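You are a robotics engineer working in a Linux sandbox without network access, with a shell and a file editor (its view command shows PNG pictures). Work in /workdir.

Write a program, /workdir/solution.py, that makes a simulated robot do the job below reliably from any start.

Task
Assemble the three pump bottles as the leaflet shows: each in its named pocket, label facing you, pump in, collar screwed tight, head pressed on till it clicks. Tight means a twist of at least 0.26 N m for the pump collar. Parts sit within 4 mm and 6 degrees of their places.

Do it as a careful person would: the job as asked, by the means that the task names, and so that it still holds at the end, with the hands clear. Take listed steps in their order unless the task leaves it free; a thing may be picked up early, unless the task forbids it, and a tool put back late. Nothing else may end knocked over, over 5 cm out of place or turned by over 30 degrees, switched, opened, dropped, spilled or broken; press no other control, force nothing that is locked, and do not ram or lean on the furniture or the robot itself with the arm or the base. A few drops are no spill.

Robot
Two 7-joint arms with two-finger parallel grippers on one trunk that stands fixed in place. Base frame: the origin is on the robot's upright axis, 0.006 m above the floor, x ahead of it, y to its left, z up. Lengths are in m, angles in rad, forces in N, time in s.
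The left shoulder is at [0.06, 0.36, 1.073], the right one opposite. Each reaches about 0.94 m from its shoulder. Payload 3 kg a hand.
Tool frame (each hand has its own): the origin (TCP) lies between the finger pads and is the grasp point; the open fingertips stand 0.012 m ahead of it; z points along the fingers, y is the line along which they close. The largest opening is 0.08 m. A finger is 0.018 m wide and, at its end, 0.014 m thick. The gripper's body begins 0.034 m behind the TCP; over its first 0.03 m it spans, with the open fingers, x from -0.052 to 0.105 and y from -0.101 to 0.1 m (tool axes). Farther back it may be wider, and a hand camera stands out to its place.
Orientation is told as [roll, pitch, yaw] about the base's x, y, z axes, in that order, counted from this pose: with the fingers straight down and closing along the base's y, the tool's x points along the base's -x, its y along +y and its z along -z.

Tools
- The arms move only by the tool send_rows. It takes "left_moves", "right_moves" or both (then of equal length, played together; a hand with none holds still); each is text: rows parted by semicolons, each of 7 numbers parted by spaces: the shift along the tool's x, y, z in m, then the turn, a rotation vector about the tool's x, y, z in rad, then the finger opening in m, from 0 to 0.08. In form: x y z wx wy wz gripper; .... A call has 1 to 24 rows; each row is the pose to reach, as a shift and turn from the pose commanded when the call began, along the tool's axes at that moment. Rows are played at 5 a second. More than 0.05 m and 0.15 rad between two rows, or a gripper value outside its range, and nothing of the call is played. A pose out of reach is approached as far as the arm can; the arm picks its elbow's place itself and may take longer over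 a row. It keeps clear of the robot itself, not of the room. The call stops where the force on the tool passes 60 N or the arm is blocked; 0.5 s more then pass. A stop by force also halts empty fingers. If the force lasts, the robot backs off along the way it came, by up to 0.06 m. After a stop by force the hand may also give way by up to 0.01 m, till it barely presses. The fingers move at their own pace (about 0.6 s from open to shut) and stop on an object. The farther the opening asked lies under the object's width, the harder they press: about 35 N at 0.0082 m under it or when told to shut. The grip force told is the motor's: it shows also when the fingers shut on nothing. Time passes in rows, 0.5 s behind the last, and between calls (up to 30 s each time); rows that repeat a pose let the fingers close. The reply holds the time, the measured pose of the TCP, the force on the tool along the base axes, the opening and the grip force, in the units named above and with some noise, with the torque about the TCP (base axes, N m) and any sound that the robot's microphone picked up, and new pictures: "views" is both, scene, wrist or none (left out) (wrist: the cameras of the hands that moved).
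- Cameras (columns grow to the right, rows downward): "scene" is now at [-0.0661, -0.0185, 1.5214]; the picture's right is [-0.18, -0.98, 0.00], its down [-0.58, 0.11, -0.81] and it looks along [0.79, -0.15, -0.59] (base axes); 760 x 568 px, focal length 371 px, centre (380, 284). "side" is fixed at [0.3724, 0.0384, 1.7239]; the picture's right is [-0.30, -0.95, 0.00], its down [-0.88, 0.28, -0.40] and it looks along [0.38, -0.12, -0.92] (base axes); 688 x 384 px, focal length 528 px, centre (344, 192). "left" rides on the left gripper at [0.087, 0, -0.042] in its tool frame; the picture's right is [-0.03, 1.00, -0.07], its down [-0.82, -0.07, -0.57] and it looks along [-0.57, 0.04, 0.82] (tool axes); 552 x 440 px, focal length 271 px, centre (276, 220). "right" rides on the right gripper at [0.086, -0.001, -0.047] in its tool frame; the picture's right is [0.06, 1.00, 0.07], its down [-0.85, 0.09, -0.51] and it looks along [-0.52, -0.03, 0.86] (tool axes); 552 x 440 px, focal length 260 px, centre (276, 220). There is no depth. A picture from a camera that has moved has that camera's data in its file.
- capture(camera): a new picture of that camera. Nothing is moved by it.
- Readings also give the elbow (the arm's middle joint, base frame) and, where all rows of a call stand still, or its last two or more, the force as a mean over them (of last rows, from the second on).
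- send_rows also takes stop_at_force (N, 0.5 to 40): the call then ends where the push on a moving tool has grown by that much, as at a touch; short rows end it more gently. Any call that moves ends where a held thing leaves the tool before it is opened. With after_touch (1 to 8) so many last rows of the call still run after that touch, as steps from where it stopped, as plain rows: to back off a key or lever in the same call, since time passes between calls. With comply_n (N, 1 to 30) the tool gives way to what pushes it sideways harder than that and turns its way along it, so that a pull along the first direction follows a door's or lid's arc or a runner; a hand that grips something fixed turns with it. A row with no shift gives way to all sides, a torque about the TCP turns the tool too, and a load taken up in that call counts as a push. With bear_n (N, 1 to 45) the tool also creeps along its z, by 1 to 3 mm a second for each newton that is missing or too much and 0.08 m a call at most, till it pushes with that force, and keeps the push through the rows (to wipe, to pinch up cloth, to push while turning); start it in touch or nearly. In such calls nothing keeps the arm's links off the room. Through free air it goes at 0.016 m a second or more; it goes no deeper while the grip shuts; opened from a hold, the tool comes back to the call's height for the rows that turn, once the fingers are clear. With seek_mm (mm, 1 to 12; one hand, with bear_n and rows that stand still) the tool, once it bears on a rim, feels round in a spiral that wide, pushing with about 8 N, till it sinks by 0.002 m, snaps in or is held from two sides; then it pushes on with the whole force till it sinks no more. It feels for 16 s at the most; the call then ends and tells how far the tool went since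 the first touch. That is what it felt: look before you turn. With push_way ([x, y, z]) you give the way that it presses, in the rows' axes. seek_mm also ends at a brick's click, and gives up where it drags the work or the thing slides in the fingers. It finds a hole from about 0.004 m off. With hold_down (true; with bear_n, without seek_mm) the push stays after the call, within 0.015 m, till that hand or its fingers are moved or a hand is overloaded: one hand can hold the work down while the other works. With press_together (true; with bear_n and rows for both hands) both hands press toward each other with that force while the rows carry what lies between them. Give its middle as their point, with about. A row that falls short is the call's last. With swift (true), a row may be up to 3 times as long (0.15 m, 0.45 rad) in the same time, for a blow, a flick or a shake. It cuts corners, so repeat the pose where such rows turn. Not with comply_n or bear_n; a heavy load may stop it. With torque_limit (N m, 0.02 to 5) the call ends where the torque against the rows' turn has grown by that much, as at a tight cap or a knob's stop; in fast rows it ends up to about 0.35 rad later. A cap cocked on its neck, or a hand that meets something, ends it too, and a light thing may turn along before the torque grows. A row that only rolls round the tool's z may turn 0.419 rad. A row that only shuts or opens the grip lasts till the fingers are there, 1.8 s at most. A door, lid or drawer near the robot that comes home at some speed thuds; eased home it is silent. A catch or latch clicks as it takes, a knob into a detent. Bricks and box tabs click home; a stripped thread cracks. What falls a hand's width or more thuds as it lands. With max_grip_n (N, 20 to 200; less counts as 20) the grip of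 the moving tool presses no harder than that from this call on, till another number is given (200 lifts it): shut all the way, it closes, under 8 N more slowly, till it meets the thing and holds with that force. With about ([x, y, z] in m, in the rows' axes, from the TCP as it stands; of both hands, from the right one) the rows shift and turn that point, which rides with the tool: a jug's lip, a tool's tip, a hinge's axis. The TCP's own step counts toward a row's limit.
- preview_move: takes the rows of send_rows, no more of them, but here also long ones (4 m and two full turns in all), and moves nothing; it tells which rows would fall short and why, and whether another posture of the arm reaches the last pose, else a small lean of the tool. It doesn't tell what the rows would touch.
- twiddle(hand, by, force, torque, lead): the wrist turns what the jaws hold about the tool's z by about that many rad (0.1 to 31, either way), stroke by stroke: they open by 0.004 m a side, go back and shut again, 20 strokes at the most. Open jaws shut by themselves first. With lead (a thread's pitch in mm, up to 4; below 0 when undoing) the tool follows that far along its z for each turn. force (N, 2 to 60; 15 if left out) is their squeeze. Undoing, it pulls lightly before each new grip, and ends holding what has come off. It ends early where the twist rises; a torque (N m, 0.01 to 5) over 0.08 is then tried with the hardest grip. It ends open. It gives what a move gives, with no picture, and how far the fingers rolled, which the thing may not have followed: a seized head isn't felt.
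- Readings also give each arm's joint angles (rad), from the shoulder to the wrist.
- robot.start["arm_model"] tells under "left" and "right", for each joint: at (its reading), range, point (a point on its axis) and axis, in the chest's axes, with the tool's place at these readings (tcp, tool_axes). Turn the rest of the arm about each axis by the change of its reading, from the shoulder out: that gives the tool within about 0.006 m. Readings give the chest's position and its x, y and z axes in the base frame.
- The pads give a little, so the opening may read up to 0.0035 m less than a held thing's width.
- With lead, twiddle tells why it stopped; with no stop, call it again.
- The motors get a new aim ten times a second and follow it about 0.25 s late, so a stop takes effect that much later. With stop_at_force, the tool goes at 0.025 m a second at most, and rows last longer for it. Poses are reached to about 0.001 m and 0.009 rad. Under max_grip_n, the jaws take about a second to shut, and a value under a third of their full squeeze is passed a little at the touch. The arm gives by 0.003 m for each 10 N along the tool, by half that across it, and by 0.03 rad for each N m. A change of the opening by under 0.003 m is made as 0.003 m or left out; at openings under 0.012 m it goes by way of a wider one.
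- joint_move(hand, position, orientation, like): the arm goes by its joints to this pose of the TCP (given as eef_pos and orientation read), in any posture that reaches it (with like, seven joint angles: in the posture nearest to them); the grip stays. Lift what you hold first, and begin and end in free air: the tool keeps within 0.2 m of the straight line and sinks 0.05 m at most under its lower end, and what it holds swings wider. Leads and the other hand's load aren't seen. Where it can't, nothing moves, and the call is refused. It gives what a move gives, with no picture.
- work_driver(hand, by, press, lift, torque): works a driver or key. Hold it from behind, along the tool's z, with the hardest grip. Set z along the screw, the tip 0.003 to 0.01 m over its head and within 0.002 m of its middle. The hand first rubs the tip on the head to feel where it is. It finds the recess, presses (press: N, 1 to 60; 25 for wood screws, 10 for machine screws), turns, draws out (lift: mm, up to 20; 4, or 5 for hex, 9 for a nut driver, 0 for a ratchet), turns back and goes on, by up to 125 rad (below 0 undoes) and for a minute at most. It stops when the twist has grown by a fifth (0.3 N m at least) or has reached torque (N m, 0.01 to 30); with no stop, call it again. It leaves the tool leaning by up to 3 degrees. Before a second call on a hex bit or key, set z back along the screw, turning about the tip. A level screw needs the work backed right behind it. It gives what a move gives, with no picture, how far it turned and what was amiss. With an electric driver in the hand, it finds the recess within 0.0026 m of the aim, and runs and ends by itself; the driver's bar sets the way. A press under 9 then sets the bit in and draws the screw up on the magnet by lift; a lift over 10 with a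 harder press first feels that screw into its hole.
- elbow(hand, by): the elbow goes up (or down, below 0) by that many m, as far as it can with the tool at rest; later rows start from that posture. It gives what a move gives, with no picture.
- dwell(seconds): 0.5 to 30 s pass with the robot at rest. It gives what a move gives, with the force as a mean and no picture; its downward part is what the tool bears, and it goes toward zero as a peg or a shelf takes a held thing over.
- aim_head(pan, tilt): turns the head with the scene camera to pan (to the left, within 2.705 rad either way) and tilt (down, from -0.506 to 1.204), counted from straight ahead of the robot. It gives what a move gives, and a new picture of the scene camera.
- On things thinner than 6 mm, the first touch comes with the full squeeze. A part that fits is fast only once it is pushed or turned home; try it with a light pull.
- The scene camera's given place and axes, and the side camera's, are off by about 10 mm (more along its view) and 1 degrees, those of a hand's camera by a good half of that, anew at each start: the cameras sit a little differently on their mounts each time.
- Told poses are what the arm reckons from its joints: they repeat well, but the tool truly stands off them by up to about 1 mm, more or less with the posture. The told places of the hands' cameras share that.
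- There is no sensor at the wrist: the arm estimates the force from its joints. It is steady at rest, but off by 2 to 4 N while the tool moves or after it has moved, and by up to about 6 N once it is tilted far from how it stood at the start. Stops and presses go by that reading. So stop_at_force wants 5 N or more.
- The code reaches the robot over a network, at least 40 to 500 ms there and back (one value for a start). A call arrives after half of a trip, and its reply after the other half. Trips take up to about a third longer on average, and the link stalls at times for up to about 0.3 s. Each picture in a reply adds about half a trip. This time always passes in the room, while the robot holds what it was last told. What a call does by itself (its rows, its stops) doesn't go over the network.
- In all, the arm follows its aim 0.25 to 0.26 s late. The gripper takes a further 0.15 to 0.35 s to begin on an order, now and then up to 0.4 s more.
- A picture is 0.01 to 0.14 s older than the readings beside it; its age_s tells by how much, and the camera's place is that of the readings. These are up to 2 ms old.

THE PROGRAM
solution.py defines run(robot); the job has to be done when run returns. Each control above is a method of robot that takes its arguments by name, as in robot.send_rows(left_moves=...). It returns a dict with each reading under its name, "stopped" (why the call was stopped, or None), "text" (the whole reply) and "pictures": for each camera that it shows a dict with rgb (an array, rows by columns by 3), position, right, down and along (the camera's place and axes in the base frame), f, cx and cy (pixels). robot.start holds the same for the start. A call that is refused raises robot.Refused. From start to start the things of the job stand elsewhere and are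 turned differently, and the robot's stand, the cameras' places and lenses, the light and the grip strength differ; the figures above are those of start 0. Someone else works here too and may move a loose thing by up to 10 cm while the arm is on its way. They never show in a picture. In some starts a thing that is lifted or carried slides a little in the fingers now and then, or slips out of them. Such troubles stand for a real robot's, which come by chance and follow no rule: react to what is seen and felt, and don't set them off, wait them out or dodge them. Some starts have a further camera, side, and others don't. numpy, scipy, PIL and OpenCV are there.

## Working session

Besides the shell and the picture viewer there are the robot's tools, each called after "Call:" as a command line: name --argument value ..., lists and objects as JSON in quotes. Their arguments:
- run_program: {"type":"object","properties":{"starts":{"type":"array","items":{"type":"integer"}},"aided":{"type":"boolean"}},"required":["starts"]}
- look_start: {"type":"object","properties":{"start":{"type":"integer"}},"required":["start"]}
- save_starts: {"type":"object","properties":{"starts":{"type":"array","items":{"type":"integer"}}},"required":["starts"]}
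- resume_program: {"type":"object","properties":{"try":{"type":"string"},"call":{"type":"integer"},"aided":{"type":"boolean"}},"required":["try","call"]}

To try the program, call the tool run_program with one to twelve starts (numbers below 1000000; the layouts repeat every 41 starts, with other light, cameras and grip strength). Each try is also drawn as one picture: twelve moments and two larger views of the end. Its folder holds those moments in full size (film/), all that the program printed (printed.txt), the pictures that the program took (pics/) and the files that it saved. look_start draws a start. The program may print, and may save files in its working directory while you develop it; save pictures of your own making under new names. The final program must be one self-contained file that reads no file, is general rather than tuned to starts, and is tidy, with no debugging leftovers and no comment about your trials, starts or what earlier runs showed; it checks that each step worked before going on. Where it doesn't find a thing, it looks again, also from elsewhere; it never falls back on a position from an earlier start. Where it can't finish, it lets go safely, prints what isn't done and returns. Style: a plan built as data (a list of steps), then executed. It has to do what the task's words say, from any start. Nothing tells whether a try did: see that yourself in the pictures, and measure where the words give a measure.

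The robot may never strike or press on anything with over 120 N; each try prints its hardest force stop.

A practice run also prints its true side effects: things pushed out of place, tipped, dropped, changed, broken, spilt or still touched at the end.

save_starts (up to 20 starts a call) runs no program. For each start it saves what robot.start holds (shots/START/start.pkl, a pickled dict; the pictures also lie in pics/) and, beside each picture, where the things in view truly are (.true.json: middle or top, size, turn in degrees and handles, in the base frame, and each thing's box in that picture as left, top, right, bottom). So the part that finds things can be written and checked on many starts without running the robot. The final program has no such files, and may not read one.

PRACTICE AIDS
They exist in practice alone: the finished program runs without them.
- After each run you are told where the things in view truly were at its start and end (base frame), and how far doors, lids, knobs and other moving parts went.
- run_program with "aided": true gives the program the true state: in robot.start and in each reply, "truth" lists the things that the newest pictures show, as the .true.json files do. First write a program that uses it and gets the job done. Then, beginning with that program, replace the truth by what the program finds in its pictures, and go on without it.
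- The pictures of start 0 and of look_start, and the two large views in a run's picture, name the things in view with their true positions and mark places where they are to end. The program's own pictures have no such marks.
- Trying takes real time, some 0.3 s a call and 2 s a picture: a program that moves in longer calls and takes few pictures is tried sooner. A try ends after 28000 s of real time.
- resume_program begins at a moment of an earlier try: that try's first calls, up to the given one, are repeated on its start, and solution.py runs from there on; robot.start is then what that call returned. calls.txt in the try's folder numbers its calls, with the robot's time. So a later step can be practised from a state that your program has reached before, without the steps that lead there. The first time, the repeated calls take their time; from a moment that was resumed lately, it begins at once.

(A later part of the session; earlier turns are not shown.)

```bash
cd /workdir && cat src/60_hands.py src/70_job.py
```

```text
# ---------------------------------------------------------------- looking, taking and putting

class Hands:
    """The two arms at the bench. One works at a time, while the other waits aside."""

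    def __init__(self, robot):
        self.arms = self.left, self.right = Arm(robot, "left"), Arm(robot, "right")
        self.bench = Bench()
        self.glances = itertools.cycle((0, 0.4, -0.4))

    def park(self, *arms):
        for arm in arms:
            if not arm.is_at(arm.home):
                arm.move(*route(self.bench, arm, arm.home))

    def travel(self, arm, goal):
        self.park(*(other for other in self.arms if other is not arm))
        arm.move(*route(self.bench, arm, goal))
        arm.keep_elbow_up()

    def look(self, target, azimuths, distance=0.28, pitch=0.6, arms=None):
        """Pictures of a point from those of these directions that a hand can get to."""
        views = []
        for azimuth in azimuths:
            options = []
            for arm in arms or [arm for arm in self.arms if arm.held] or self.arms:
                if not arm.held:
                    arm.opening = WIDE_OPEN
                nearest = itertools.islice(vantages(self.bench, arm, target, distance, azimuth, pitch), 3)
                options += [(cost + apart(tool, arm.pose) + apart(tool, arm.home), arm, tool) for cost, tool in nearest]
            if options:
                _, arm, tool = min(options, key=lambda option: option[0])
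                self.travel(arm, tool)
                views.append(arm.picture())
        return views

    def find_front(self, thing, views):
        """Turn a bottle's or the holder's frame to its label or its name plates, with more looks if need be."""
        bench, looked_at = self.bench, set()
        while True:
            if thing is bench.holder:
                evidence, bench.order = bench.read_plates(views)
            else:
                evidence = bench.read_label(thing, views) + thing.blank_sides
            azimuths = wrap(yaw_of(thing.pose) + np.pi / 2 + thing.shape.period * np.arange(len(evidence)))
            doubtful = set(np.flatnonzero(evidence > -0.5))
            if evidence.max() > 1 or len(doubtful) == 1 or doubtful <= looked_at:
                break
            side = min(doubtful - looked_at, key=lambda side: abs(azimuths[side]) - evidence[side])
            looked_at.add(side)
            views = views + self.look(thing.at + 0.03 * Z, [0.75 * azimuths[side]], pitch=0.8)
        thing.pose = thing.pose @ pose(turn=evidence.argmax() * thing.shape.period * Z)
        thing.blank_sides = np.roll(np.clip(evidence, -0.4, 0), -evidence.argmax())

    def find(self, thing):
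        """Look for a thing that is not where it was, from several sides."""
        bench = self.bench
        thing.lost, thing.blank_sides = True, 0.0
        middle = upright(*thing.at[:2], bench.table)
        views = self.look(middle[:3, 3], np.add((0.6, -0.6), next(self.glances)), 0.36, 0.45)
        heights = (RACK_TOP,) if thing.shape is PUMP else (0, TRAY_FLOOR)
        stances = [shifted(middle, height * bench.scale * Z) @ pose(turn=yaw * Z) for height in heights
                   for yaw in thing.joined(bench.load(thing)).shape.yaws()]
        if not bench.spot(thing, views, 0.16, stances):
            raise Trouble(f"the {thing.name} is not to be found")
        if thing.kind in ("holder", "bottle") and not bench.load(thing):
            self.find_front(thing, views)

    def approach(self, part, seat, arms):
        """Bring an open hand over a part, and see that the part is still there."""
        for least in (0.65 if part.shape is HOLDER else SEEN, SEEN, SEEN):
            if part.lost:
                self.find(part.rests_on if part.shape is PUMP and part.rests_on is self.bench.tray else part)
            transfer = plan_transfer(self.bench, arms, part, seat)
            if transfer is None:
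                raise OutOfReach(f"no hand can bring the {part.name} to its place")
            arm, planned = transfer.arm, part.pose
            arm.opening = transfer.opening
            self.travel(arm, transfer.path[-1])
            part.lost = not self.bench.spot(part, [arm.picture()]) or part.agreement < least
            if not part.lost and apart(part.pose, planned) < 0.005:
                return transfer
        raise Trouble(f"the {part.name} does not stay in its place")

    def take(self, part, seat, arms=None):
        """Pick a part up in a way that suits its seat."""
        transfer = self.approach(part, seat, arms or self.arms)
        arm, grip = transfer.arm, part.pose @ transfer.tool
        arm.move(*(shifted(grip, height * transfer.way) for height in (HOVER, 0.035)), step=0.025)
        arm.reach(grip, part.name)
        arm.grip(transfer.width, part.name)
        arm.held, arm.held_pose, arm.transfer, part.rests_on = part, inverse(arm.pose) @ part.pose, transfer, None
        arm.move(shifted(grip, (handling_of(part).lift or HOVER) * transfer.way), step=0.012)
        return arm

    def deliver(self):
        """Put what is held where it was meant to go."""
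        for arm in self.arms:
            if arm.held:
                self.put(arm, arm.transfer.seat)

    def present(self, arm, seat):
        """Bring the held part over its seat, and line the two up by the camera."""
        bench, entry = self.bench, handling_of(arm.held).entry * Z
        for _ in range(4):
            self.travel(arm, shifted(seat.pose, entry) @ inverse(arm.held_pose))
            if not seat.support:
                return
            view = arm.picture()
            bench.spot_in_hand(arm, view)
            if not all(bench.spot(each, [view]) for each in dict.fromkeys((bench.holder, seat.support))):
                self.find(bench.holder)
            goal = shifted(seat.pose, entry) @ inverse(arm.held_pose)
            if arm.is_at(goal, 0.005):
                arm.settle(goal)
                return
        raise Trouble(f"the {arm.held.name} does not line up with its place")

    def put(self, arm, seat):
        """Lower the held part onto its seat by touch, and let go."""
        part, highest = arm.held, seat.pose[2, 3] + handling_of(arm.held).proud
        self.present(arm, seat)
        goal = seat.pose @ inverse(arm.held_pose)
        if part.shape is HEAD and seat.support:
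            self.feel_for_stem(arm, goal)
            arm.shove(0.002)
        elif arm.feel(shifted(goal, -0.004 * Z), force=7) and part.at[2] > highest:
            arm.seek()
            if part.at[2] > highest:
                raise Trouble(f"the {part.name} does not go home")
        self.let_go(arm, part, seat)

    @staticmethod
    def feel_for_stem(arm, goal):
        """Touch the stem with the rim of the held head, then around its middle, till the stem enters."""
        across, rim = goal[:3, 1], None
        grid = sorted(itertools.product(range(-3, 4), ROW), key=lambda spot: np.hypot(spot[0] - 0.1, 1.6 * spot[1]))
        for ahead, aside in [(0, 3.5), *grid]:
            tool = shifted(goal, 0.0013 * (ahead * np.cross(Z, across) + aside * across))
            over = shifted(tool, (0.015 if rim is None else rim + 0.003 - tool[2, 3]) * Z)
            arm.move(shifted(arm.pose, (over[2, 3] - arm.pose[2, 3]) * Z), over)
            if not arm.feel(tool, force=6, step=0.002):
                break
            if rim is None:
                rim = arm.pose[2, 3]
            elif arm.pose[2, 3] < rim - 0.00025:
                return
        raise Trouble(f"the {arm.held.name} does not find the stem")

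    def let_go(self, arm, part, seat):
        """Open the hand, and see from a little higher that the part stays on its seat and not on a pad."""
        grip, part.rests_on, part.lost = arm.pose, seat.support, True
        arm.release()
        for wipe in (0, 0.008, -0.008):
            if wipe:
                arm.feel(grip)
                arm.feel(grip @ pose(wipe * X))
            arm.move(shifted(grip, 0.018 * Z), step=0.01)
            if self.sits(part, seat, [arm.picture()]):
                arm.move(within_reach(arm, shifted(grip, HOVER * Z)), step=0.02)
                return
        raise Trouble(f"the {part.name} does not sit in its place")

    def sits(self, part, seat, views):
        """Whether the pictures show a part on its seat."""
        bench, part.pose = self.bench, seat.pose
        if seat.support:
            bench.spot(bench.holder, views)
            seen = bench.spot_on_axis(part, seat.pose, views)
            part.lost = seen.agreement < SEEN or norm(seen.at - part.at) > handling_of(part).proud
        else:
            part.lost = not bench.spot(part, views)
        return not part.lost

    def back_off(self):
        """After a trouble, lift the working hand clear."""
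        for arm in self.arms:
            with contextlib.suppress(Trouble):
                if not arm.is_at(arm.home):
                    if not arm.held and arm.opening == 0:
                        arm.release()
                    if arm.pose[2, 3] < self.bench.table + 0.28:
                        arm.feel(shifted(arm.pose, HOVER * way_out(self.bench, arm)), force=30)

    def withdraw(self):
        """Set down what is still held where it came from, and take the hands away."""
        for arm in sorted(self.arms, key=lambda arm: not arm.held):
            with contextlib.suppress(Trouble):
                if arm.held:
                    self.put(arm, arm.transfer.origin)
            with contextlib.suppress(Trouble):
                if arm.held:
                    arm.feel(shifted(arm.pose, -0.3 * Z))
                    arm.release()
            self.back_off()
            with contextlib.suppress(Trouble):
                self.park(arm)


# ---------------------------------------------------------------- the steps of the job

STROKE, FREE_THREAD = 2.35, 10.0
TIGHT_ENOUGH, TIGHT = 0.38, 0.46
STIFFNESS = 3600
SEAT_HEIGHTS = {"pump": BOTTLE_TOP, "collar": BOTTLE_TOP - COLLAR_LOOSE, "head": BOTTLE_TOP + STEM_TOP - HEAD_DEPTH}


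class Job(Hands):
    def __init__(self, robot):
        super().__init__(robot)
        self.viewpoints = itertools.cycle([(0, 0, 0), (0.04, 0.05, -0.04), (-0.03, -0.05, 0.03), (0.06, -0.03, 0.02)])
        self.chosen, self.turned = {}, dict.fromkeys(ROW, 0.0)

    def survey(self):
        bench = self.bench = Bench()
        offset, views = next(self.viewpoints), []
        for arm, sides in ((self.right, (-0.05, -0.3)), (self.left, (0.18, 0.45))):
            arm.balance, arm.mount_error, arm.opening = None, np.zeros(6), WIDE_OPEN
            for side in sides:
                self.travel(arm, tool_pose(np.add((0.62, side, 1.1), offset), lean=-0.15))
                views.append(arm.picture())
        views.sort(key=lambda view: view.eye[1])
        bench.find_holder(views)
        bench.find_parts(views[2:], views[:2])
        bench.map_table(views)
        bottles = [thing for thing in bench.things if thing.kind == "bottle"]
        among_bottles = np.mean([bottle.at for bottle in bottles], axis=0) + 0.06 * Z
        views += self.look(among_bottles, (-1.1, 0, 1.1), arms=[self.left])
        views += self.look(bench.holder.at, (0.5,), arms=[self.right])
        views += self.look(bench.tray.at + 0.06 * Z, yaw_of(bench.tray.pose) + np.array([2.4, 1.5]), 0.25,
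                           arms=[self.right])
        bench.calibrate(views, 0.03)
        bench.map_table(views)
        bench.set_height(self.touch_table(), views)
        for thing in (bench.holder, *bottles):
            self.find_front(thing, views)

    def touch_table(self):
        """The table's height, from a light touch of the shut fingers on a bare spot."""
        bench, arm = self.bench, self.right
        spots = GROUND[bench.room > 0.03][::5] + bench.table * Z
        for spot in spots[np.argsort(norm(spots - bench.holder.at + 0.15 * X + 0.1 * Y))]:
            tool = tool_pose(spot + FINGERTIP * Z)
            if path_cost(bench, arm, rising(shifted(tool, 0.012 * Z), 0.05), 0, ()) < 0.15:
                arm.opening = 0.0
                self.travel(arm, shifted(tool, 0.02 * Z))
                if arm.feel(shifted(tool, -0.012 * Z), force=6, step=0.002) and arm.is_at(tool, 0.008):
                    arm.send([STILL] * 6, bear_n=7)
                    height = arm.pose[2, 3] - FINGERTIP
                    arm.move(shifted(tool, HOVER * Z))
                    return height
                break
        raise Trouble("the table was not felt where it is seen")

    def face_holder(self):
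        bench = self.bench
        if bench.holder.lost:
            self.find(bench.holder)
        place = next((place for place in holder_places(bench, self.left, self.right)[:40]
                      if plan_transfer(bench, self.arms, bench.holder, Seat(None, place))), None)
        if place is None:
            raise Trouble("there is no room to turn the holder")
        if place is not bench.holder.pose:
            self.bring(bench.holder, Seat(None, place))
        views = self.look_from_front(bench.holder.at)
        bench.holder.lost = not bench.spot(bench.holder, views)
        evidence, bench.order = bench.read_plates(views)
        if bench.holder.lost or evidence[0] <= 0:
            self.find(bench.holder)
            raise Trouble("the name plates are not to be seen in front")

    def look_from_front(self, target, azimuths=(0,)):
        return self.look(target, np.add(azimuths, wrap(yaw_of(self.bench.holder.pose) - FACING_ROBOT)), pitch=0.75)

    def bring(self, part, seat):
        """Get a part onto its seat, if need be by way of another place."""
        if seat.support and part.lost and apart(part.pose, seat.pose) < 0.02:
            part.rests_on = seat.support
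            if not self.sits(part, seat, self.look_from_front(seat.pose[:3, 3], (0.5, -0.5))):
                part.rests_on = None
        if seat.support and part.rests_on is seat.support:
            return
        try:
            self.take(part, seat)
        except OutOfReach:
            stop = part.kind in ("bottle", "head") and plan_stopover(self.bench, self.arms, part, seat)
            if not stop:
                raise
            self.take(part, stop)
            self.deliver()
            self.take(part, seat)
        self.deliver()

    def bottle_at(self, place):
        return self.bench.named(f"{self.bench.order[ROW.index(place)]} bottle")

    def seat_bottle(self, place):
        bench, bottle = self.bench, self.bottle_at(place)
        self.bring(bottle, Seat(bench.holder, bench.pocket(place)))
        views = self.look_from_front(bottle.at + 0.05 * Z)
        bench.spot(bench.holder, views)
        self.find_front(bottle, views)
        if abs(yaw_of(inverse(bench.holder.pose) @ bottle.pose)) > 0.1:
            bottle.rests_on = None
            raise Trouble("the label does not face the front")

    def seat_for(self, kind, place):
        return Seat(self.bottle_at(place), pose(self.bench.scale * SEAT_HEIGHTS[kind] * Z))

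    def mount(self, kind, place):
        """Put the handiest loose part of a kind on a bottle."""
        bench, seat = self.bench, self.seat_for(kind, place)
        if (kind, place) not in self.chosen:
            transfers = {part: plan_transfer(bench, self.arms, part, seat) for part in bench.things
                         if part.kind == kind and part not in self.chosen.values()}
            part = min(transfers, key=lambda part: getattr(transfers[part], "cost", np.inf))
            if kind == "collar" and transfers[part] is None:
                self.rake(part, place)
            self.chosen[kind, place] = part
        try:
            self.bring(self.chosen[kind, place], seat)
        except OutOfReach:
            del self.chosen[kind, place]
            raise

    def rake(self, collar, place):
        """Draw a collar out from under the rack with the tube of a pump, and put the pump back."""
        bench, pump = self.bench, self.chosen["pump", place]
        goal = rake_goal(bench, self.arms, collar, self.seat_for("collar", place))
        arm = self.take(pump, self.seat_for("pump", place), [self.right])
        outside, over, *stroke = plan_rake(bench, arm, arm.held_pose, collar, goal)
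        self.travel(arm, outside)
        arm.move(over, step=0.015)
        view, planned = arm.picture(), collar.at - pump.to_base(-TUBE_LENGTH * Z)
        bench.spot_in_hand(arm, view)
        if bench.spot(collar, [view]):
            change = collar.at - pump.to_base(-TUBE_LENGTH * Z) - planned
            arm.settle(shifted(over, change))
            arm.move(*(shifted(corner, change) for corner in stroke), step=0.006)
        arm.move(outside, step=0.015)
        collar.pose = pose(goal)
        collar.lost = not bench.spot(collar, [arm.picture()])
        self.deliver()

    def screw_collar(self, place):
        bench, bottle, collar = self.bench, self.bottle_at(place), self.chosen["collar", place]
        height = (BOTTLE_TOP + STEM_TOP) * bench.scale - 0.029
        sweep = np.linspace(STROKE / 2, -STROKE / 2, 5)
        arm, yaw = min(itertools.product(self.arms, yaw_of(bench.holder.pose) + np.array([0, np.pi])),
                       key=lambda way: 0.3 * way[0].is_at(way[0].home) + way[0].strain(
                           np.array([tool_pose(bottle.at + height * Z, way[1] + turn) for turn in sweep])).max())
        arm.opening = COLLAR_WIDTH * bench.scale + 0.01
        self.travel(arm, tool_pose(bottle.at + (height + 0.055) * Z, yaw + STROKE / 2))
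        view = arm.picture()
        if not (bench.spot(bench.holder, [view]) and bench.spot(bottle, [view])):
            self.find(bench.holder)
            raise Trouble("the holder is not where it was")
        start = tool_pose(bottle.at + height * Z, yaw + STROKE / 2)
        arm.settle(shifted(start, 0.05 * Z))
        arm.reach(start, collar.name)
        idle = []
        for _ in range(12):
            arm.grip(COLLAR_WIDTH * bench.scale, collar.name)
            idle.append(arm.twist)
            self.turned[place] += STROKE
            if self.turned[place] < FREE_THREAD:
                tight = self.run_down(arm, idle)
            else:
                tight = self.tighten(arm, np.median(idle))
            if tight:
                self.let_go(arm, collar, Seat(bottle, pose(bench.scale * (BOTTLE_TOP - COLLAR_TIGHT) * Z)))
                return
            arm.release()
            arm.roll_to(start)
        raise Trouble("the collar does not get tight")

    @staticmethod
    def run_down(arm, idle):
        """One brisk stroke along the free part of the thread."""
        rows = [((0.002 + THREAD_PITCH * turn / (2 * np.pi)) * Z, turn * Z) for turn in np.linspace(0, STROKE, 9)]
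        arm.send([*rows, (rows[-1][0] - rows[0][0], rows[-1][1])], torque_limit=0.6)
        idle.append(arm.twist)

    @staticmethod
    def tighten(arm, idle):
        """Bear down, so that the holder stays, and turn in small steps; tells whether the twist reached its measure."""
        press, turned, twists, stops = min(40.0, float(arm.reading("finger_force"))), 0, [0] * 6, 0
        bearing_down = [(share * press / STIFFNESS * Z, 0 * Z) for share in (0.4, 0.7, 1)]
        arm.send(bearing_down)
        while turned < STROKE:
            step = 0.1 if np.mean(twists[-2:]) < 0.15 else 0.035
            feed = (press - arm.reading("ft_force")[2]) / STIFFNESS
            if arm.send([(np.clip(feed, -0.003, 0.003) * Z, step * Z)]):
                stops += 1
                if stops > 2 or arm.send(bearing_down):
                    raise Trouble("the hand was stopped on the collar")
            turned += step
            twists.append(arm.twist - idle)
            if np.mean(twists[-3:]) > TIGHT or np.mean(twists[-6:]) > TIGHT_ENOUGH:
                break
        arm.send([(0 * Z, -0.015 * Z)] * 5, bear_n=1)
        return turned < STROKE

    def press_head(self, place):
        """Press a head home and level with the shut fingertips, and feel its height."""
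        bench, head, seat = self.bench, self.chosen["head", place], self.seat_for("head", place)
        top = seat.pose[:3, 3] + (HEAD_TOP * bench.scale + FINGERTIP) * Z
        ways = [(arm, tool_pose(top, yaw_of(seat.pose) - FACING_ROBOT, lean)) for arm in self.arms for lean in LEANS]
        arm, tool = min(ways, key=lambda way: strain_cost(way[0].strain(shifted(way[1], 0.03 * Z)))
                        + way[0].is_at(way[0].home) + 30 * tilt_of(way[1] @ FINGERS_DOWN))
        arm.opening = 0.0
        self.travel(arm, shifted(tool, 0.03 * Z))
        arm.move(shifted(tool, 0.012 * Z), step=0.01)
        for step in (0.002, 0.003):
            arm.feel(shifted(tool, -0.004 * Z))
            arm.shove(step)
            proud = arm.pose[2, 3] - top[2]
            if proud < 0.003:
                break
        arm.move(shifted(tool, 0.03 * Z), step=0.01)
        if abs(proud) > 0.003 or not self.sits(head, seat, [arm.picture()]):
            raise Trouble("the head does not go home")

    def inspect(self):
        """See the whole set from two sides: every part at its height, the labels and the spouts in front."""
        bench = self.bench
        views = self.look_from_front(bench.holder.at + 0.09 * Z, (0.5, -0.5))
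        if not bench.spot(bench.holder, views):
            self.find(bench.holder)
            raise Trouble("the holder is not where it was")
        for part in bench.load(bench.holder):
            seen = fitted(part, part.pose, views, bench.things, FLOATING)
            askew = part.shape.period and abs(yaw_of(inverse(bench.holder.pose) @ seen.pose))
            if part.shape is not PUMP and (seen.agreement < SEEN or norm(seen.at - part.at) > 0.004 or askew > 0.1):
                raise Trouble(f"the {part.name} does not sit as it should")


@dataclass(frozen=True)
class Step:
    what: str
    action: object
    arguments: tuple = ()


POCKETS = dict(zip(ROW, ("left", "middle", "right")))
PLAN = [Step("look over the table", Job.survey),
        Step("set the holder with its name plates to the front", Job.face_holder),
        *(Step(f"stand the {POCKETS[place]} bottle in its pocket", Job.seat_bottle, (place,)) for place in ROW[::-1]),
        *(Step(f"put the {POCKETS[place]} pump in", Job.mount, ("pump", place)) for place in ROW),
        *(step for place in ROW for step in (
            Step(f"lay the {POCKETS[place]} collar on", Job.mount, ("collar", place)),
            Step(f"screw the {POCKETS[place]} collar tight", Job.screw_collar, (place,)))),
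        *(step for place in ROW for step in (
            Step(f"put the {POCKETS[place]} head on", Job.mount, ("head", place)),
            Step(f"press the {POCKETS[place]} head home", Job.press_head, (place,)))),
        Step("check the finished set", Job.inspect)]
ATTEMPTS = 5


def carry_out(job, step):
    """Try a step, and again after a trouble; tells whether it was done."""
    for _ in range(ATTEMPTS):
        try:
            job.deliver()
            step.action(job, *step.arguments)
            return True
        except Trouble as trouble:
            print(f"Trying to {step.what}: {trouble}.")
            job.back_off()
    return False


def run(robot):
    job = Job(robot)
    undone = list(itertools.dropwhile(lambda step: carry_out(job, step), PLAN))
    job.withdraw()
    print("Not done: " + "; ".join(step.what for step in undone) + "." if undone else "The three bottles are assembled.")
```

```bash
cd /workdir && cat src/40_bench.py src/16_parts.py; cat tr.sh t2.sh resume.sh build.sh; ls runs
```

```text
# ---------------------------------------------------------------- what is known of the table

SEEN = 0.42
STANDING = np.diag((0.02, 0.02, 0, 0, 0, 0.3))
FLOATING = np.diag((0.03, 0.03, 0.02, 0, 0, 0.3))
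ON_AXIS = np.diag((0.0001, 0.0001, 0.01, 0, 0, 0.1))
HELD_FIRM = np.diag((0, 0.0005, 0.003, 0, 0, 0))
HELD_PUSHED = np.diag((0.003, 0.0005, 0.003, 0, 0, 0))
HELD_TURNED = np.diag((0.0002, 0.0005, 0.003, 0.01, 0.1, 0.1))
MOUNT_SLACK = (0.005, 0.007)
CELL = 0.005
GROUND = np.stack(np.meshgrid(np.arange(0.4, 1.1, CELL), np.arange(-0.6, 0.8, CELL), 0, indexing="ij"), -1)[:, :, 0]


def ground_cells(points):
    cells = np.round((points[..., :2] - GROUND[0, 0, :2]) / CELL).astype(int)
    return tuple(np.clip(cells[..., axis], 0, GROUND.shape[axis] - 1) for axis in range(2))


def front_grid(xs, zs, depth):
    """Points on a thing's front, in its own frame, row by row."""
    return np.array([[(x, -depth, z) for x in xs] for z in zs])


class Bench:
    """Where the things are, and where there is room."""

    def __init__(self):
        self.things, self.table, self.scale = [], 0.0, 1.0
        self.holder = self.tray = None
        self.order = COLOURS
        self.room = np.zeros(GROUND.shape[:2])
        self.backdrop = np.zeros((0, 3))

    def named(self, name):
        return next(thing for thing in self.things if thing.name == name)

    def load(self, thing):
        """Everything that rests on a thing."""
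        direct = [other for other in self.things if other.rests_on is thing]
        return direct + [more for other in direct for more in self.load(other)]

    def move(self, thing, to):
        change = to @ inverse(thing.pose)
        for each in (thing, *self.load(thing)):
            each.pose = change @ each.pose

    def pocket(self, place):
        """A bottle's pose in the holder's frame."""
        return pose(self.scale * (place * POCKET_PITCH * X + POCKET_FLOOR * Z))

    def add(self, names, shape, views, at, reach, rests_on=None):
        """Find so many standing things of a shape around a point."""
        sample = Thing(names[0], shape, scale=self.scale, rests_on=rests_on)
        stances = [upright(*at, yaw) for yaw in shape.yaws()]
        sightings, found = search(sample, views, self.things, stances, reach, FLOATING, tries=3 * len(names) + 1), []
        for seen in sorted(sightings, key=lambda seen: -agreement(seen, views, self.things, by_paint=0.6)):
            if seen.agreement > 0.7 * SEEN and all(apart(seen.pose, other.pose) > 0.02 for other in found):
                found.append(seen)
        if len(found) < len(names):
            raise Trouble(f"the {names[len(found)]} is not to be seen")
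        found = [replace(seen, name=name, pose=upright(*seen.at[:2], at[2], yaw_of(seen.pose)))
                 for seen, name in zip(found, names)]
        self.things += found
        return found

    def find_holder(self, views):
        stances = [upright(0.77, 0.1, height, yaw) for height in (0.70, 0.74, 0.78) for yaw in HOLDER.yaws()]
        sightings = [seen for view in views[1:-1]
                     for seen in search(Thing("holder", HOLDER), [view], [], stances, 0.24, FLOATING, tries=2)]
        self.holder = max(sightings, key=lambda seen: seen.agreement, default=None)
        if self.holder is None or self.holder.agreement < SEEN:
            raise Trouble("the holder is not to be seen")
        self.things = [self.holder]
        self.calibrate(views, 0.06)

    def find_parts(self, left_views, right_views):
        (x, y, _), floor = self.holder.at, self.table + TRAY_FLOOR * self.scale
        for colour in COLOURS:
            self.add([f"{colour} bottle"], BOTTLES[colour], left_views, (x - 0.05, y + 0.3, floor), 0.3)
        ordinals = ("first", "second", "third")
        pumps = self.add([f"{which} pump" for which in ordinals], PUMP, right_views,
                         (x, y - 0.3, self.table + RACK_TOP * self.scale), 0.24)
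        right, middle, left = sorted((pump.at for pump in pumps), key=lambda at: at[1])
        if norm(left + right - 2 * middle) > 0.02:
            raise Trouble("the pumps are not to be seen in their rack")
        rack = upright(*middle[:2], self.table, np.arctan2(*(right - left)[1::-1]))
        self.tray = Thing("pump tray", PUMP_TRAY, rack @ pose(-RACK_LINE * self.scale * Y), self.scale)
        self.things.append(self.tray)
        for pump in pumps:
            pump.rests_on = self.tray
        for name, shape in (("collar", COLLAR), ("head", HEAD)):
            self.add([f"{which} {name}" for which in ordinals], shape, right_views,
                     self.tray.to_base((0, -0.03, TRAY_FLOOR)), 0.14, self.tray)

    def calibrate(self, views, reach):
        """Fit the things, their scale, the table's height and the cameras' mounts to all views at once."""
        guides = {}
        for thing, view in itertools.product(self.things, views):
            if thing is not self.tray and len(view.edges(thing, self.things)) > 0.6 * len(thing.outline(view.eye)):
                for seen in search(thing, [view], self.things, [thing.pose], reach, FLOATING, tries=2)[:1]:
                    if seen.agreement > SEEN:
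                        guides[thing, view] = seen
        if len({view for _, view in guides}) < len(views) / 2:
            raise Trouble("the pictures do not agree")
        fit(self.things, views, self.things, STANDING, (0.05, 0.1), MOUNT_SLACK, (30, 20, 10, 6, 4, 3), guides)
        fit(self.things, views, self.things, STANDING, (0.01, 0.02), MOUNT_SLACK)
        self.table, self.scale = self.holder.at[2], self.holder.scale

    def set_height(self, table, views):
        """Take the table's height from a touch, and fit the cameras' mounts to that."""
        for share in (0.5, 1):
            rise = share * (table - self.table)
            self.table += rise
            for thing in self.things:
                thing.pose = shifted(thing.pose, rise * Z)
            fit(self.things, views, self.things, STANDING, (0, 0.02), MOUNT_SLACK)
        self.scale = self.holder.scale

    def map_table(self, views):
        """Note how much bare table there is around each spot, and what stands behind the work."""
        points = (GROUND + self.table * Z).reshape(-1, 3)
        looks, green, wood = np.zeros((3, len(points)))
        table_red, table_blue, _ = tints(TABLE_GREEN)
        for view in views:
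            seen, colours = view.sees(points, self.things), view.colours(points)
            red, blue, _ = tints(colours)
            looks += seen
            green += seen & (abs(red - table_red + 0.02) < 0.09) & (abs(blue - table_blue + 0.03) < 0.15)
            wood += seen & (red - blue > 0.3) & (red > 0.05)
        under = [(abs(thing.to_own(points)[:, :2]) < thing.shape.points[:, :2].max(axis=0) + rim).all(axis=1)
                 for thing, rim in ((self.holder, 0.008), (self.tray, 0.002), (self.holder, 0.05))]
        bare = (green > 0.45 * looks) | under[0] | (under[2] & (looks == 0))
        bare = ndimage.median_filter(bare.reshape(self.room.shape), 5)
        self.room = CELL * ndimage.distance_transform_edt(np.pad(bare & ~under[1].reshape(bare.shape), 1))[1:-1, 1:-1]
        low = bare | ((green + wood > 0.4 * looks) | under[1]).reshape(bare.shape)
        behind = ndimage.binary_opening(~low & (GROUND[..., 0] > self.holder.at[0]), iterations=5)
        behind = np.logical_or.accumulate(ndimage.binary_propagation(behind & (GROUND[..., 0] > 1.0), mask=behind))
        face = GROUND[behind & ~ndimage.binary_erosion(behind, border_value=1)][::2]
        self.backdrop = np.vstack([face + (self.table + height) * Z for height in np.arange(0.03, 0.28, 0.03)])

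    def face_tints(self, thing, turn, grid, views):
        """For each view that shows a side of a thing: how squarely it does, and the tints on a grid there."""
        side = replace(thing, pose=thing.pose @ pose(turn=turn * Z))
        points = side.to_base(grid)
        for view in views:
            facing = unit(points.mean(axis=(0, 1)) - view.eye) @ side.pose[:3, 1]
            if facing > 0.25 and view.sees(points.reshape(-1, 3), self.things).all():
                yield facing, np.array(tints(view.colours(points)))

    def read_label(self, bottle, views):
        """Evidence for the label on each of a bottle's sides: above 0 it is there, at 0 the side is unseen."""
        grid = front_grid(np.linspace(-0.015, 0.015, 7), (0.030, 0.041, 0.083, 0.093), 0.026)
        evidence = np.zeros(4)
        for side in range(4):
            for facing, (_, _, light) in self.face_tints(bottle, side * np.pi / 2, grid, views):
                lighter = min(np.median(light[1] - light[0]), np.median(light[2] - light[3]))
                evidence[side] += facing * np.clip(lighter / 0.08 - 1, -1, 2)
        return evidence

    def read_plates(self, views):
        """Evidence for the name plates on the holder's front and back, with the order of their colours."""
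        grid = front_grid(POCKET_PITCH * (np.arange(36) / 12 - 1.5 + 1 / 24), (0.015, 0.024, 0.031), 0.046)
        hues = {"brown": (0.8, -0.3), "green": (-0.8, -0.5), "blue": (-0.4, 0.9)}
        orders = list(itertools.permutations(COLOURS))
        evidence = np.zeros((2, len(orders)))
        for side in range(2):
            for facing, tint in self.face_tints(self.holder, side * np.pi, grid, views):
                plates = np.median((tint[:2, :2].mean(axis=1) - tint[:2, 2]).reshape(2, 3, 12)[..., 2:-2], axis=-1).T
                match = np.array([np.sum((plates - plates.mean(axis=0)) * [hues[colour] for colour in order])
                                  for order in orders])
                evidence[side] += facing * np.maximum(match / 0.1 - 1, -1)
        return evidence.max(axis=1), orders[evidence.max(axis=0).argmax()]

    def spot(self, thing, views, reach=0.012, stances=None):
        """Look for a thing, with what rests on it, around where it is believed to be; tells whether it is there."""
        load = self.load(thing)
        for bottle in (other for other in load if other.rests_on is self.holder):
            self.move(bottle, thing.pose @ self.pocket(round(thing.to_own(bottle.at)[0] / POCKET_PITCH)))
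        others = [other for other in self.things if other is not thing and other not in load and not other.lost]
        rivals = [other for other in others if other.kind == thing.kind]
        slack = STANDING * (1, 1, 1, 1, 1, thing.shape.period > 0 and thing.rests_on is not self.holder)
        whole, pivot = thing.joined(load), pose(views[0].tool[:3, 3] if load and views else thing.at)
        sightings = search(whole, views, others, stances or [thing.pose], reach, slack, tries=1 if reach < 0.03 else 6)
        sightings += [fitted(whole, pivot @ pose(turn=turn * Z) @ inverse(pivot) @ thing.pose, views, others, slack)
                      for turn in ((0, 0.05, -0.05, -0.12, -0.2) if slack[5, 5] else (0,))]
        for seen in best_first(sightings):
            thing.agreement = seen.agreement
            if seen.agreement < SEEN:
                break
            if all(apart(seen.pose, rival.pose) > 0.015 for rival in rivals):
                turn = yaw_of(inverse(thing.pose) @ seen.pose)
                self.move(thing, seen.pose @ pose(turn=(wrap(turn, whole.shape.period or 1e-6) - turn) * Z))
                thing.lost = False
                return True
        return False

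    def spot_on_axis(self, part, frame, views):
        """The best sighting of a part at a pose or a little above it."""
        slack = ON_AXIS * (1, 1, 1, 1, 1, part.shape.period > 0)
        return best_first(fitted(part, shifted(frame, rise * Z), views, self.things, slack)
                          for rise in (-0.003, 0, 0.003, 0.006, 0.009))[0]

    def spot_in_hand(self, arm, view):
        """See whether the held part has slid between the fingers, or has turned."""
        part, tool = arm.held, arm.pose
        axes = linalg.block_diag(np.column_stack([tool[:3, :2], Z]), tool[:3, :3])
        axes[:3] += np.cross(axes[3:].T, part.at - tool[:3, 3]).T
        axes[:, 5] *= part.shape.period > 0
        slid = [shifted(part.pose, -drop * Z) for drop in (0, 0.003, 0.006, 0.009)]
        pushed = [shifted(guess, 0.004 * side * tool[:3, 0]) for guess in slid[:3] for side in SIDES]
        turns = [0.12 * side * axis for side in SIDES for axis in ((Y, Z) if part.shape.period else (Y,))]
        turned = [tool @ pose(turn=turn) @ inverse(tool) @ guess for guess in slid[::2] for turn in turns]
        cases = ((slid, HELD_FIRM, 0), (pushed, HELD_PUSHED, 0.07), (turned, HELD_TURNED, 0.12))
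        doubts = {fitted(part, guess, [view], self.things, axes @ slack): doubt
                  for guesses, slack, doubt in cases for guess in guesses}
        seen = max(doubts, key=lambda seen: seen.agreement - doubts[seen])
        part.agreement = seen.agreement
        if seen.agreement > SEEN:
            part.pose, arm.held_pose = seen.pose, inverse(tool) @ seen.pose

    def free_radius(self, spots, part):
        """For each spot, the horizontal distance to the nearest foot of anything but this part."""
        points = np.vstack([thing.to_base(thing.shape.points) for thing in self.things if thing is not part])
        return norm((spots[:, None] - points[points[:, 2] < self.table + 0.04])[..., :2]).min(axis=1)

    def clearance_of(self, arm, poses):
        held = arm.held and replace(arm.held, pose=arm.held_pose)
        return self.clearance(poses, max(arm.opening, arm.width), (arm.held,), held).min()

    def clearance(self, poses, opening, ignored=(), held=None):
        """For each tool pose, the least distance of the hand and of what it holds from everything else."""
        points = np.vstack([self.backdrop] + [thing.to_base(thing.shape.points)
                                              for thing in self.things if thing not in ignored])
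        bodies = [(pose(), 1.0, (*HAND_BODY, *fingers_at(round(opening, 3))))]
        if held is not None:
            bodies.append((held.pose, held.scale, held.shape.prisms))
        gaps = []
        for tool in poses:
            gap = min(0.05, 0.008 + carry(tool, HAND_CORNERS)[:, 2].min() - self.table - TRAY_FLOOR)
            near = points[norm(points - tool[:3, 3]) < 0.25]
            for offset, scale, prisms in bodies:
                own = carry(inverse(tool @ offset), near) / scale
                for prism in prisms:
                    close = own[norm(own - prism.centre) < prism.radius + 0.025]
                    gap = min(gap, scale * prism.distance(close).min(initial=1))
            gaps.append(gap)
        return np.array(gaps)

# ---------------------------------------------------------------- the kit and the hand
# Nominal sizes; the kit's true scale is measured. A part's front is its -y.

POCKET_PITCH, POCKET_FLOOR, HOLDER_TOP = 0.084, 0.010, 0.036
BOTTLE_TOP, STEM_TOP, TUBE_LENGTH = 0.116, 0.036, 0.108
TRAY_FLOOR, RACK_LINE, RACK_TOP, RACK_PITCH = 0.005, 0.065, 0.120, 0.075
COLLAR_WIDTH, COLLAR_LOOSE, COLLAR_TIGHT, THREAD_PITCH = 0.036, 0.0054, 0.0123, 0.0033
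HEAD_TOP, HEAD_DEPTH, FINGERTIP = 0.022, 0.0093, 0.012
COLOURS = ("brown", "green", "blue")
ROW, SIDES = (-1, 0, 1), (-1, 1)

HOLDER = Shape(box(0.2596, 0.0916, 0.0007, HOLDER_TOP, "pale"),
               *(box(0.0533, 0.0533, HOLDER_TOP, HOLDER_TOP, "black", x=place * POCKET_PITCH) for place in ROW),
               period=np.pi)
BOTTLES = {colour: Shape(box(0.052, 0.052, 0, 0.1, colour, rounding=0.006), rod(0.0137, 0.1, 0.1155),
                         rod(0.0091, BOTTLE_TOP, BOTTLE_TOP, "black"), period=np.pi / 2) for colour in COLOURS}
PUMP = Shape(rod(0.0024, -TUBE_LENGTH, -0.04), rod(0.0075, -0.032, 0), rod(0.0134, 0, 0.002, "pale"),
             rod(0.0066, 0.002, 0.0188, "black"), rod(0.0054, 0.018, 0.027, "black"),
             rod(0.0034, 0.026, 0.0352, "black"), period=0)
COLLAR = Shape(rod(0.018, 0, 0.017, "brass"), rod(0.0071, 0.017, 0.017, "black"), period=0)
HEAD = Shape(rod(0.009, 0.0005, 0.012, "black"), rod(0.0125, 0.012, 0.02, "black"),
             rod(0.0105, 0.02, HEAD_TOP, "black"), box(0.008, 0.03, 0.0145, 0.0214, "black", y=-0.023, rounding=0.0015))
PUMP_TRAY = Shape(box(0.27, 0.23, 0.0135, 0.0135, "wood"), box(0.22, 0.04, 0.114, RACK_TOP, "wood", y=RACK_LINE),
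                  *(box(0.008, 0.04, TRAY_FLOOR, 0.114, x=side * 0.106, y=RACK_LINE) for side in SIDES),
                  *(box(0.005, 0.23, 0, 0.016, None, x=side * 0.1325) for side in SIDES),
                  *(box(0.27, 0.005, 0, 0.016, None, y=side * 0.1125) for side in SIDES))

HAND_BODY = (box(0.044, 0.208, -0.100, -0.034), box(0.064, 0.07, -0.105, -0.06),
             box(0.032, 0.034, -0.080, -0.043, x=-0.036), box(0.04, 0.028, -0.085, -0.046, x=0.1),
             box(0.07, 0.028, -0.095, -0.070, x=0.055), box(0.06, 0.18, -0.135, -0.100),
             Prism(0.048 * level(np.arange(8) * np.pi / 4)[:, :2], -0.2, -0.105, "plain"))
HAND_CORNERS = np.array([(x, side * y, z) for side in SIDES for x, y, z in (
    (0.009, 0.03, 0.012), (-0.009, 0.03, 0.012), (0.022, 0.104, -0.034), (-0.022, 0.104, -0.034),
    (0.12, 0.014, -0.046), (-0.052, 0.017, -0.043))])


@functools.lru_cache(maxsize=None)
def fingers_at(opening):
    return [box(width, thickness, low, high, y=side * (opening + thickness) / 2) for side in SIDES
            for width, thickness, low, high in ((0.018, 0.015, -0.008, 0.012), (0.021, 0.027, -0.034, -0.008))]
#!/bin/bash
# tr.sh start step [nsteps] [all]
d=$(ls -d /workdir/runs/*_start$1 2>/dev/null| tail -1); [ -d /workdir/runs/$1 ] && d=/workdir/runs/$1
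F="travel\|park\|PIC\|\.move\|release\|plan \|\.roll"; [ -n "$4" ] && F="zzz"
sed -n "/== STEP $2 /,/== STEP $(($2+${3:-1})) /p" $d/trace.txt | sed 's/the [a-z]* tool went since the first touch//; s/stopped in row [0-9]* ([a-z]* hand)//; s/; the commanded pose.*//; s/, / /g; s/  */ /g; s/ [0-9.]*s$//' | awk '/PIC/{p=$1} /^ (spot|inhand)/{$0=p $0} {print}' | grep -v "$F" | cut -c1-210
#!/bin/bash
# t2.sh start pattern before after [nth]
d=$(ls -d /workdir/runs/*_start$1 2>/dev/null| tail -1); [ -d /workdir/runs/$1 ] && d=/workdir/runs/$1
n=$(grep -n -E "$2" $d/trace.txt | sed -n "${5:-1}p" | cut -d: -f1)
sed -n "$((n-$3)),$((n+$4))p" $d/trace.txt | sed -E 's/the [a-z]* tool went since the first touch//; s/stopped in row ([0-9]*) \([a-z]* hand\)/row \1/; s/; the commanded pose.*//; s/,//g; s/  +/ /g; s/ [0-9.]*s$//; s/^([0-9]+) [0-9.]+ ([lr]) [a-z_]*\./\1 \2 /; s/(\[| |-)0\./\1./g' | cut -c1-190
#!/bin/bash
# resume.sh rundir from to
cd /workdir; ./build.sh; python - "$@" >> solution.py <<'PY'
import sys,zlib,base64
d,a,b=sys.argv[1:4]
print('_STATE=%r\n_FROM=%s;_TO=%s'%(base64.b64encode(zlib.compress(open(f'runs/{d}/state_{int(a):02d}.pkl','rb').read(),9)),a,b))
PY
grep "== STEP $2 " runs/$1/trace.txt; wc -c solution.py
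#!/bin/bash
cd /workdir; cat src/*.py > solution.py; [ "$1" = final ] || cat dev/trace.py >> solution.py; python -c "import solution"
003_start3
004_start10
006_start0
007_start0
008_start0
009_start0
010_start0
011_start0
012_start0
013_start0
014_start0
015_start0
016_start0
017_start100
017_start101
017_start102
017_start103
018_start100
018_start101
018_start102
018_start103
019_start124
019_start127
019_start130
019_start133
019_start136
019_start139
019_start147
019_start150
019_start153
019_start157
020_start100
020_start101
021_start10
021_start100
021_start101
021_start104
022_start10
022_start104
022_start105
022_start106
022_start107
022_start108
023_start200
023_start201
023_start202
023_start203
023_start205
023_start206
024_start201
024_start205
024_start206
024_start207
024_start208
024_start209
025_start209
026_start209
027_start206
027_start207
027_start210
027_start211
027_start212
027_start213
```

```bash
cd /workdir && cat runs/027_start207/printed.txt | cut -c1-250; ls runs/027_start207 | head -40; cat dev/trace.py
```

```text
Trying to stand the right bottle in its pocket: the left hand did not get to its place (stopped in row 16 (left hand): the arm was blocked; the commanded pose is now the measured one).
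Trying to stand the right bottle in its pocket: the left hand did not get to its place (stopped in row 1 (left hand): the arm was blocked; the commanded pose is now the measured one).
Trying to put the left pump in: the left hand did not get to its place (stopped in row 9 (left hand): the arm was blocked (forearm on something outside); the commanded pose is now the measured one).
Trying to put the left pump in: the left hand did not get to its place (stopped in row 2 (left hand): the arm was blocked (forearm on something outside); the commanded pose is now the measured one).
Trying to put the left pump in: the left hand did not get to its place (stopped in row 2 (left hand): the arm was blocked (forearm on something outside); the commanded pose is now the measured one).
Trying to put the left pump in: the left hand did not get to its place (stopped in row 3 (left hand): the arm was blocked; the commanded pose is now the measured one).
Trying to put the left pump in: the left hand did not get to its place (stopped in row 2 (left hand): the arm was blocked; the commanded pose is now the measured one).
Not done: put the left pump in; put the middle pump in; put the right pump in; lay the left collar on; screw the left collar tight; lay the middle collar on; screw the middle collar tight; lay the right collar on; screw the right collar tight; put th
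clock 224.3 calls 106 cpu 21
calls.txt
film
film.png
log.pkl
pics
printed.txt
solution.py
state_00.pkl
state_01.pkl
state_02.pkl
state_03.pkl
state_04.pkl
state_05.pkl
trace.txt

# ======== dev only
import pickle as _pk, time as _tm, traceback as _tb, sys as _sys
np.set_printoptions(precision=4,suppress=True,linewidth=200)
class _T:
    n=0; clock=0; truth=[]; f=None; log=[]; job=None
def _say(*a):
    if _T.f: print(*a,file=_T.f,flush=True)
def _where():
    f=_sys._getframe(2); o=[]
    while f:
        n=f.f_code.co_name
        if n in('carry_out','run'): break
        if n not in('send','play','w') and n[0] not in '<_': o.append(n)
        f=f.f_back
    return '.'.join(o[:3][::-1])
class _Proxy:
    def __init__(s,r): s.r=r; s.start=r.start; s.Refused=r.Refused
    def __getattr__(s,name):
        def call(**k):
            try: r=getattr(s.r,name)(**k)
            except s.Refused as e: _T.log.append((name,str(e))); _say('REFUSED',e); raise
            _T.n+=1
            _T.log.append((name,{**r,'pictures':{c:{a:b for a,b in p.items() if a!='rgb'} for c,p in r.get('pictures',{}).items()}}))
            if name=='capture': _T.truth=r.get('truth') or []; _say(_T.n,'PIC',k['camera'],_where()); return r
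            h=k.get('hand') or('left' if 'left_moves' in k else 'right'); _T.clock=r['clock']
            ex=[l[:110] for l in r['text'].split('\n') if not l.startswith(('clock','left_','right_','chest','stops so far','head pan','left joints','right joints'))]
            ex=['TOUCH' if 'the push' in e or 'by as much' in e else e for e in ex]
            _say(_T.n,r['clock'],h[0],_where(),r[h+'_eef_pos'],r[h+'_orientation'],'F',r[h+'_ft_force'],'M',r[h+'_moment'][2],'w',r[h+'_width'],round(r[h+'_finger_force']),*ex)
            return r
        return call
_KEY={'holder':'holder','bottle':'bottle','pump':'dip','collar':'collar','head':'head','tray':'pump tray'}
_MID={'holder':(0,0,.018),'bottle':(0,0,.058),'pump':(0,0,-.036),'collar':(0,0,.0085),'head':(0,-.01275,.011),'tray':(0,0,.06)}
def _err(t):
    c=t.to_base(_MID[t.kind]); C=[x for x in _T.truth if (t.name.split()[0] if t.kind=='bottle' else _KEY[t.kind]) in x['name']]
    if not C: return 'no truth'
    x=min(C,key=lambda x:norm(c-x['centre']))
    return 'err %s yaw %.0f tilt %.0f/%s'%(((c-x['centre'])*1e3).round(1),np.degrees(wrap(yaw_of(t.pose)-np.radians(x['yaw']))) if t.shape.period else 0,np.degrees(tilt_of(t.pose)),x['tilt'])
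def _wrap(o,name,after=None,before=None):
    f=o[name] if isinstance(o,dict) else getattr(o,name)
    def w(*a,**k):
        b=before(*a) if before else None; t=_tm.process_time(); r=f(*a,**k)
        if after: after(r,b,_tm.process_time()-t,*a)
        return r
    o.__setitem__(name,w) if isinstance(o,dict) else setattr(o,name,w)
_wrap(Bench,'spot',lambda r,b,dt,s,t,*a:_say('   spot',t.name,r,'%.2f'%t.agreement,'moved',((t.at-b[:3,3])*1e3).round(1),'%.1f'%np.degrees(wrap(yaw_of(t.pose)-yaw_of(b))),_err(t),'%.1fs'%dt),lambda s,t,*a:t.pose)
def _ih(r,b,dt,s,arm,v):
    d=arm.held_pose@inverse(b); _say('   inhand',arm.held.name,'%.2f'%arm.held.agreement,(d[:3,3]*1e3).round(1),np.degrees(turn_of(d)).round(1),_err(arm.held),'%.1fs'%dt)
_wrap(Bench,'spot_in_hand',_ih,lambda s,arm,v:arm.held_pose)
_wrap(Bench,'set_height',lambda r,b,dt,s,h,v:_say('   table %.4f seen %.4f scale %.3f'%(h,b,s.scale),[round(x['size'][0]/(.26 if 'holder' in x['name'] else .27),3) for x in _T.truth if 'holder' in x['name'] or x['name']=='pump tray'],*[a.mount_error*1e3 for a in _T.job.arms]),lambda s,h,v:s.table)
_wrap(Bench,'read_label',lambda r,b,dt,s,t,v:_say('   label',t.name,r.round(1)))
_wrap(Bench,'read_plates',lambda r,b,dt,s,v:_say('   plates',r[0].round(1),r[1]))
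_wrap(globals(),'plan_transfer',lambda r,b,dt,B,A,p,*a:_say('   plan',p.name,r and '%s cost %.1f lean %.1f at %s way %s'%(r.arm.side,r.cost,tilt_of(r.tool@FINGERS_DOWN),r.tool[:3,3],r.way.round(1)),'%.1fs'%dt))
_wrap(Bench,'spot_on_axis',lambda r,b,dt,s,t,f,v:_say('   axis',t.name,'%.2f'%r.agreement,((r.at-f[:3,3])*1e3).round(1),'%.1f'%np.degrees(yaw_of(inverse(f)@r.pose)),_err(r)))
def _fi(r,b,dt,t,*a):
    if _sys._getframe(2).f_code.co_name=='inspect': _say('   final',t.name,'%.2f'%r.agreement,((r.at-t.at)*1e3).round(1),'%.1f'%np.degrees(yaw_of(inverse(_T.job.bench.holder.pose)@r.pose)),_err(r))
_wrap(globals(),'fitted',_fi)
def _step(job,step):
    _T.job=job; _say('== STEP',PLAN.index(step),step.what,'after call',_T.n)
    if not globals().get('_REPLAY'): _save(job,'state_%02d.pkl'%PLAN.index(step))
def _shapes(): return {'h':HOLDER,'p':PUMP,'c':COLLAR,'d':HEAD,'t':PUMP_TRAY,**BOTTLES,**{k:v for k,v in globals().items() if isinstance(v,type) and v.__module__==Job.__module__}}
def _save(job,fn):
    K={id(v):k for k,v in _shapes().items()}
    class P(_pk.Pickler):
        def persistent_id(s,o): return 'robot' if isinstance(o,_Proxy) else 'reply' if isinstance(o,dict) and 'pictures' in o else K.get(id(o))
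    try: P(open(fn,'wb')).dump(job.__dict__)
    except Exception as e: _say('no state',e)
def _load(fn,robot):
    class U(_pk.Unpickler):
        def persistent_load(s,k): return robot if k=='robot' else robot.start if k=='reply' else _shapes()[k]
    job=Job.__new__(Job); job.__dict__.update(U(fn).load()); return job
_wrap(globals(),'carry_out',None,_step)
_print=print
def print(*a,**k):
    _print(*a,**k)
    if 'file' not in k: _say('!!',*a)
_run=run
def run(robot):
    _T.f=_T.f or open('trace.txt','w')
    try:
        if globals().get('_STATE'):
            import io,base64,zlib
            job=_load(io.BytesIO(zlib.decompress(base64.b64decode(_STATE))),_Proxy(robot))
            job.glances=itertools.cycle((0,.4,-.4))
            for a in job.arms: a.aim=a.pose; a.opening=0. if a.held else min(a.width,.08)
            for step in PLAN[_FROM:_TO]:
                if not carry_out(job,step): break
        else: _run(_Proxy(robot))
    except Exception:
        if globals().get('_REPLAY'): raise
        print(_tb.format_exc()[-700:])
    finally:
        if not globals().get('_REPLAY'): _pk.dump((dict(robot.start),_T.log),open('log.pkl','wb'))
    print('clock',_T.clock,'calls',_T.n,'cpu %.0f'%_tm.process_time())
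```

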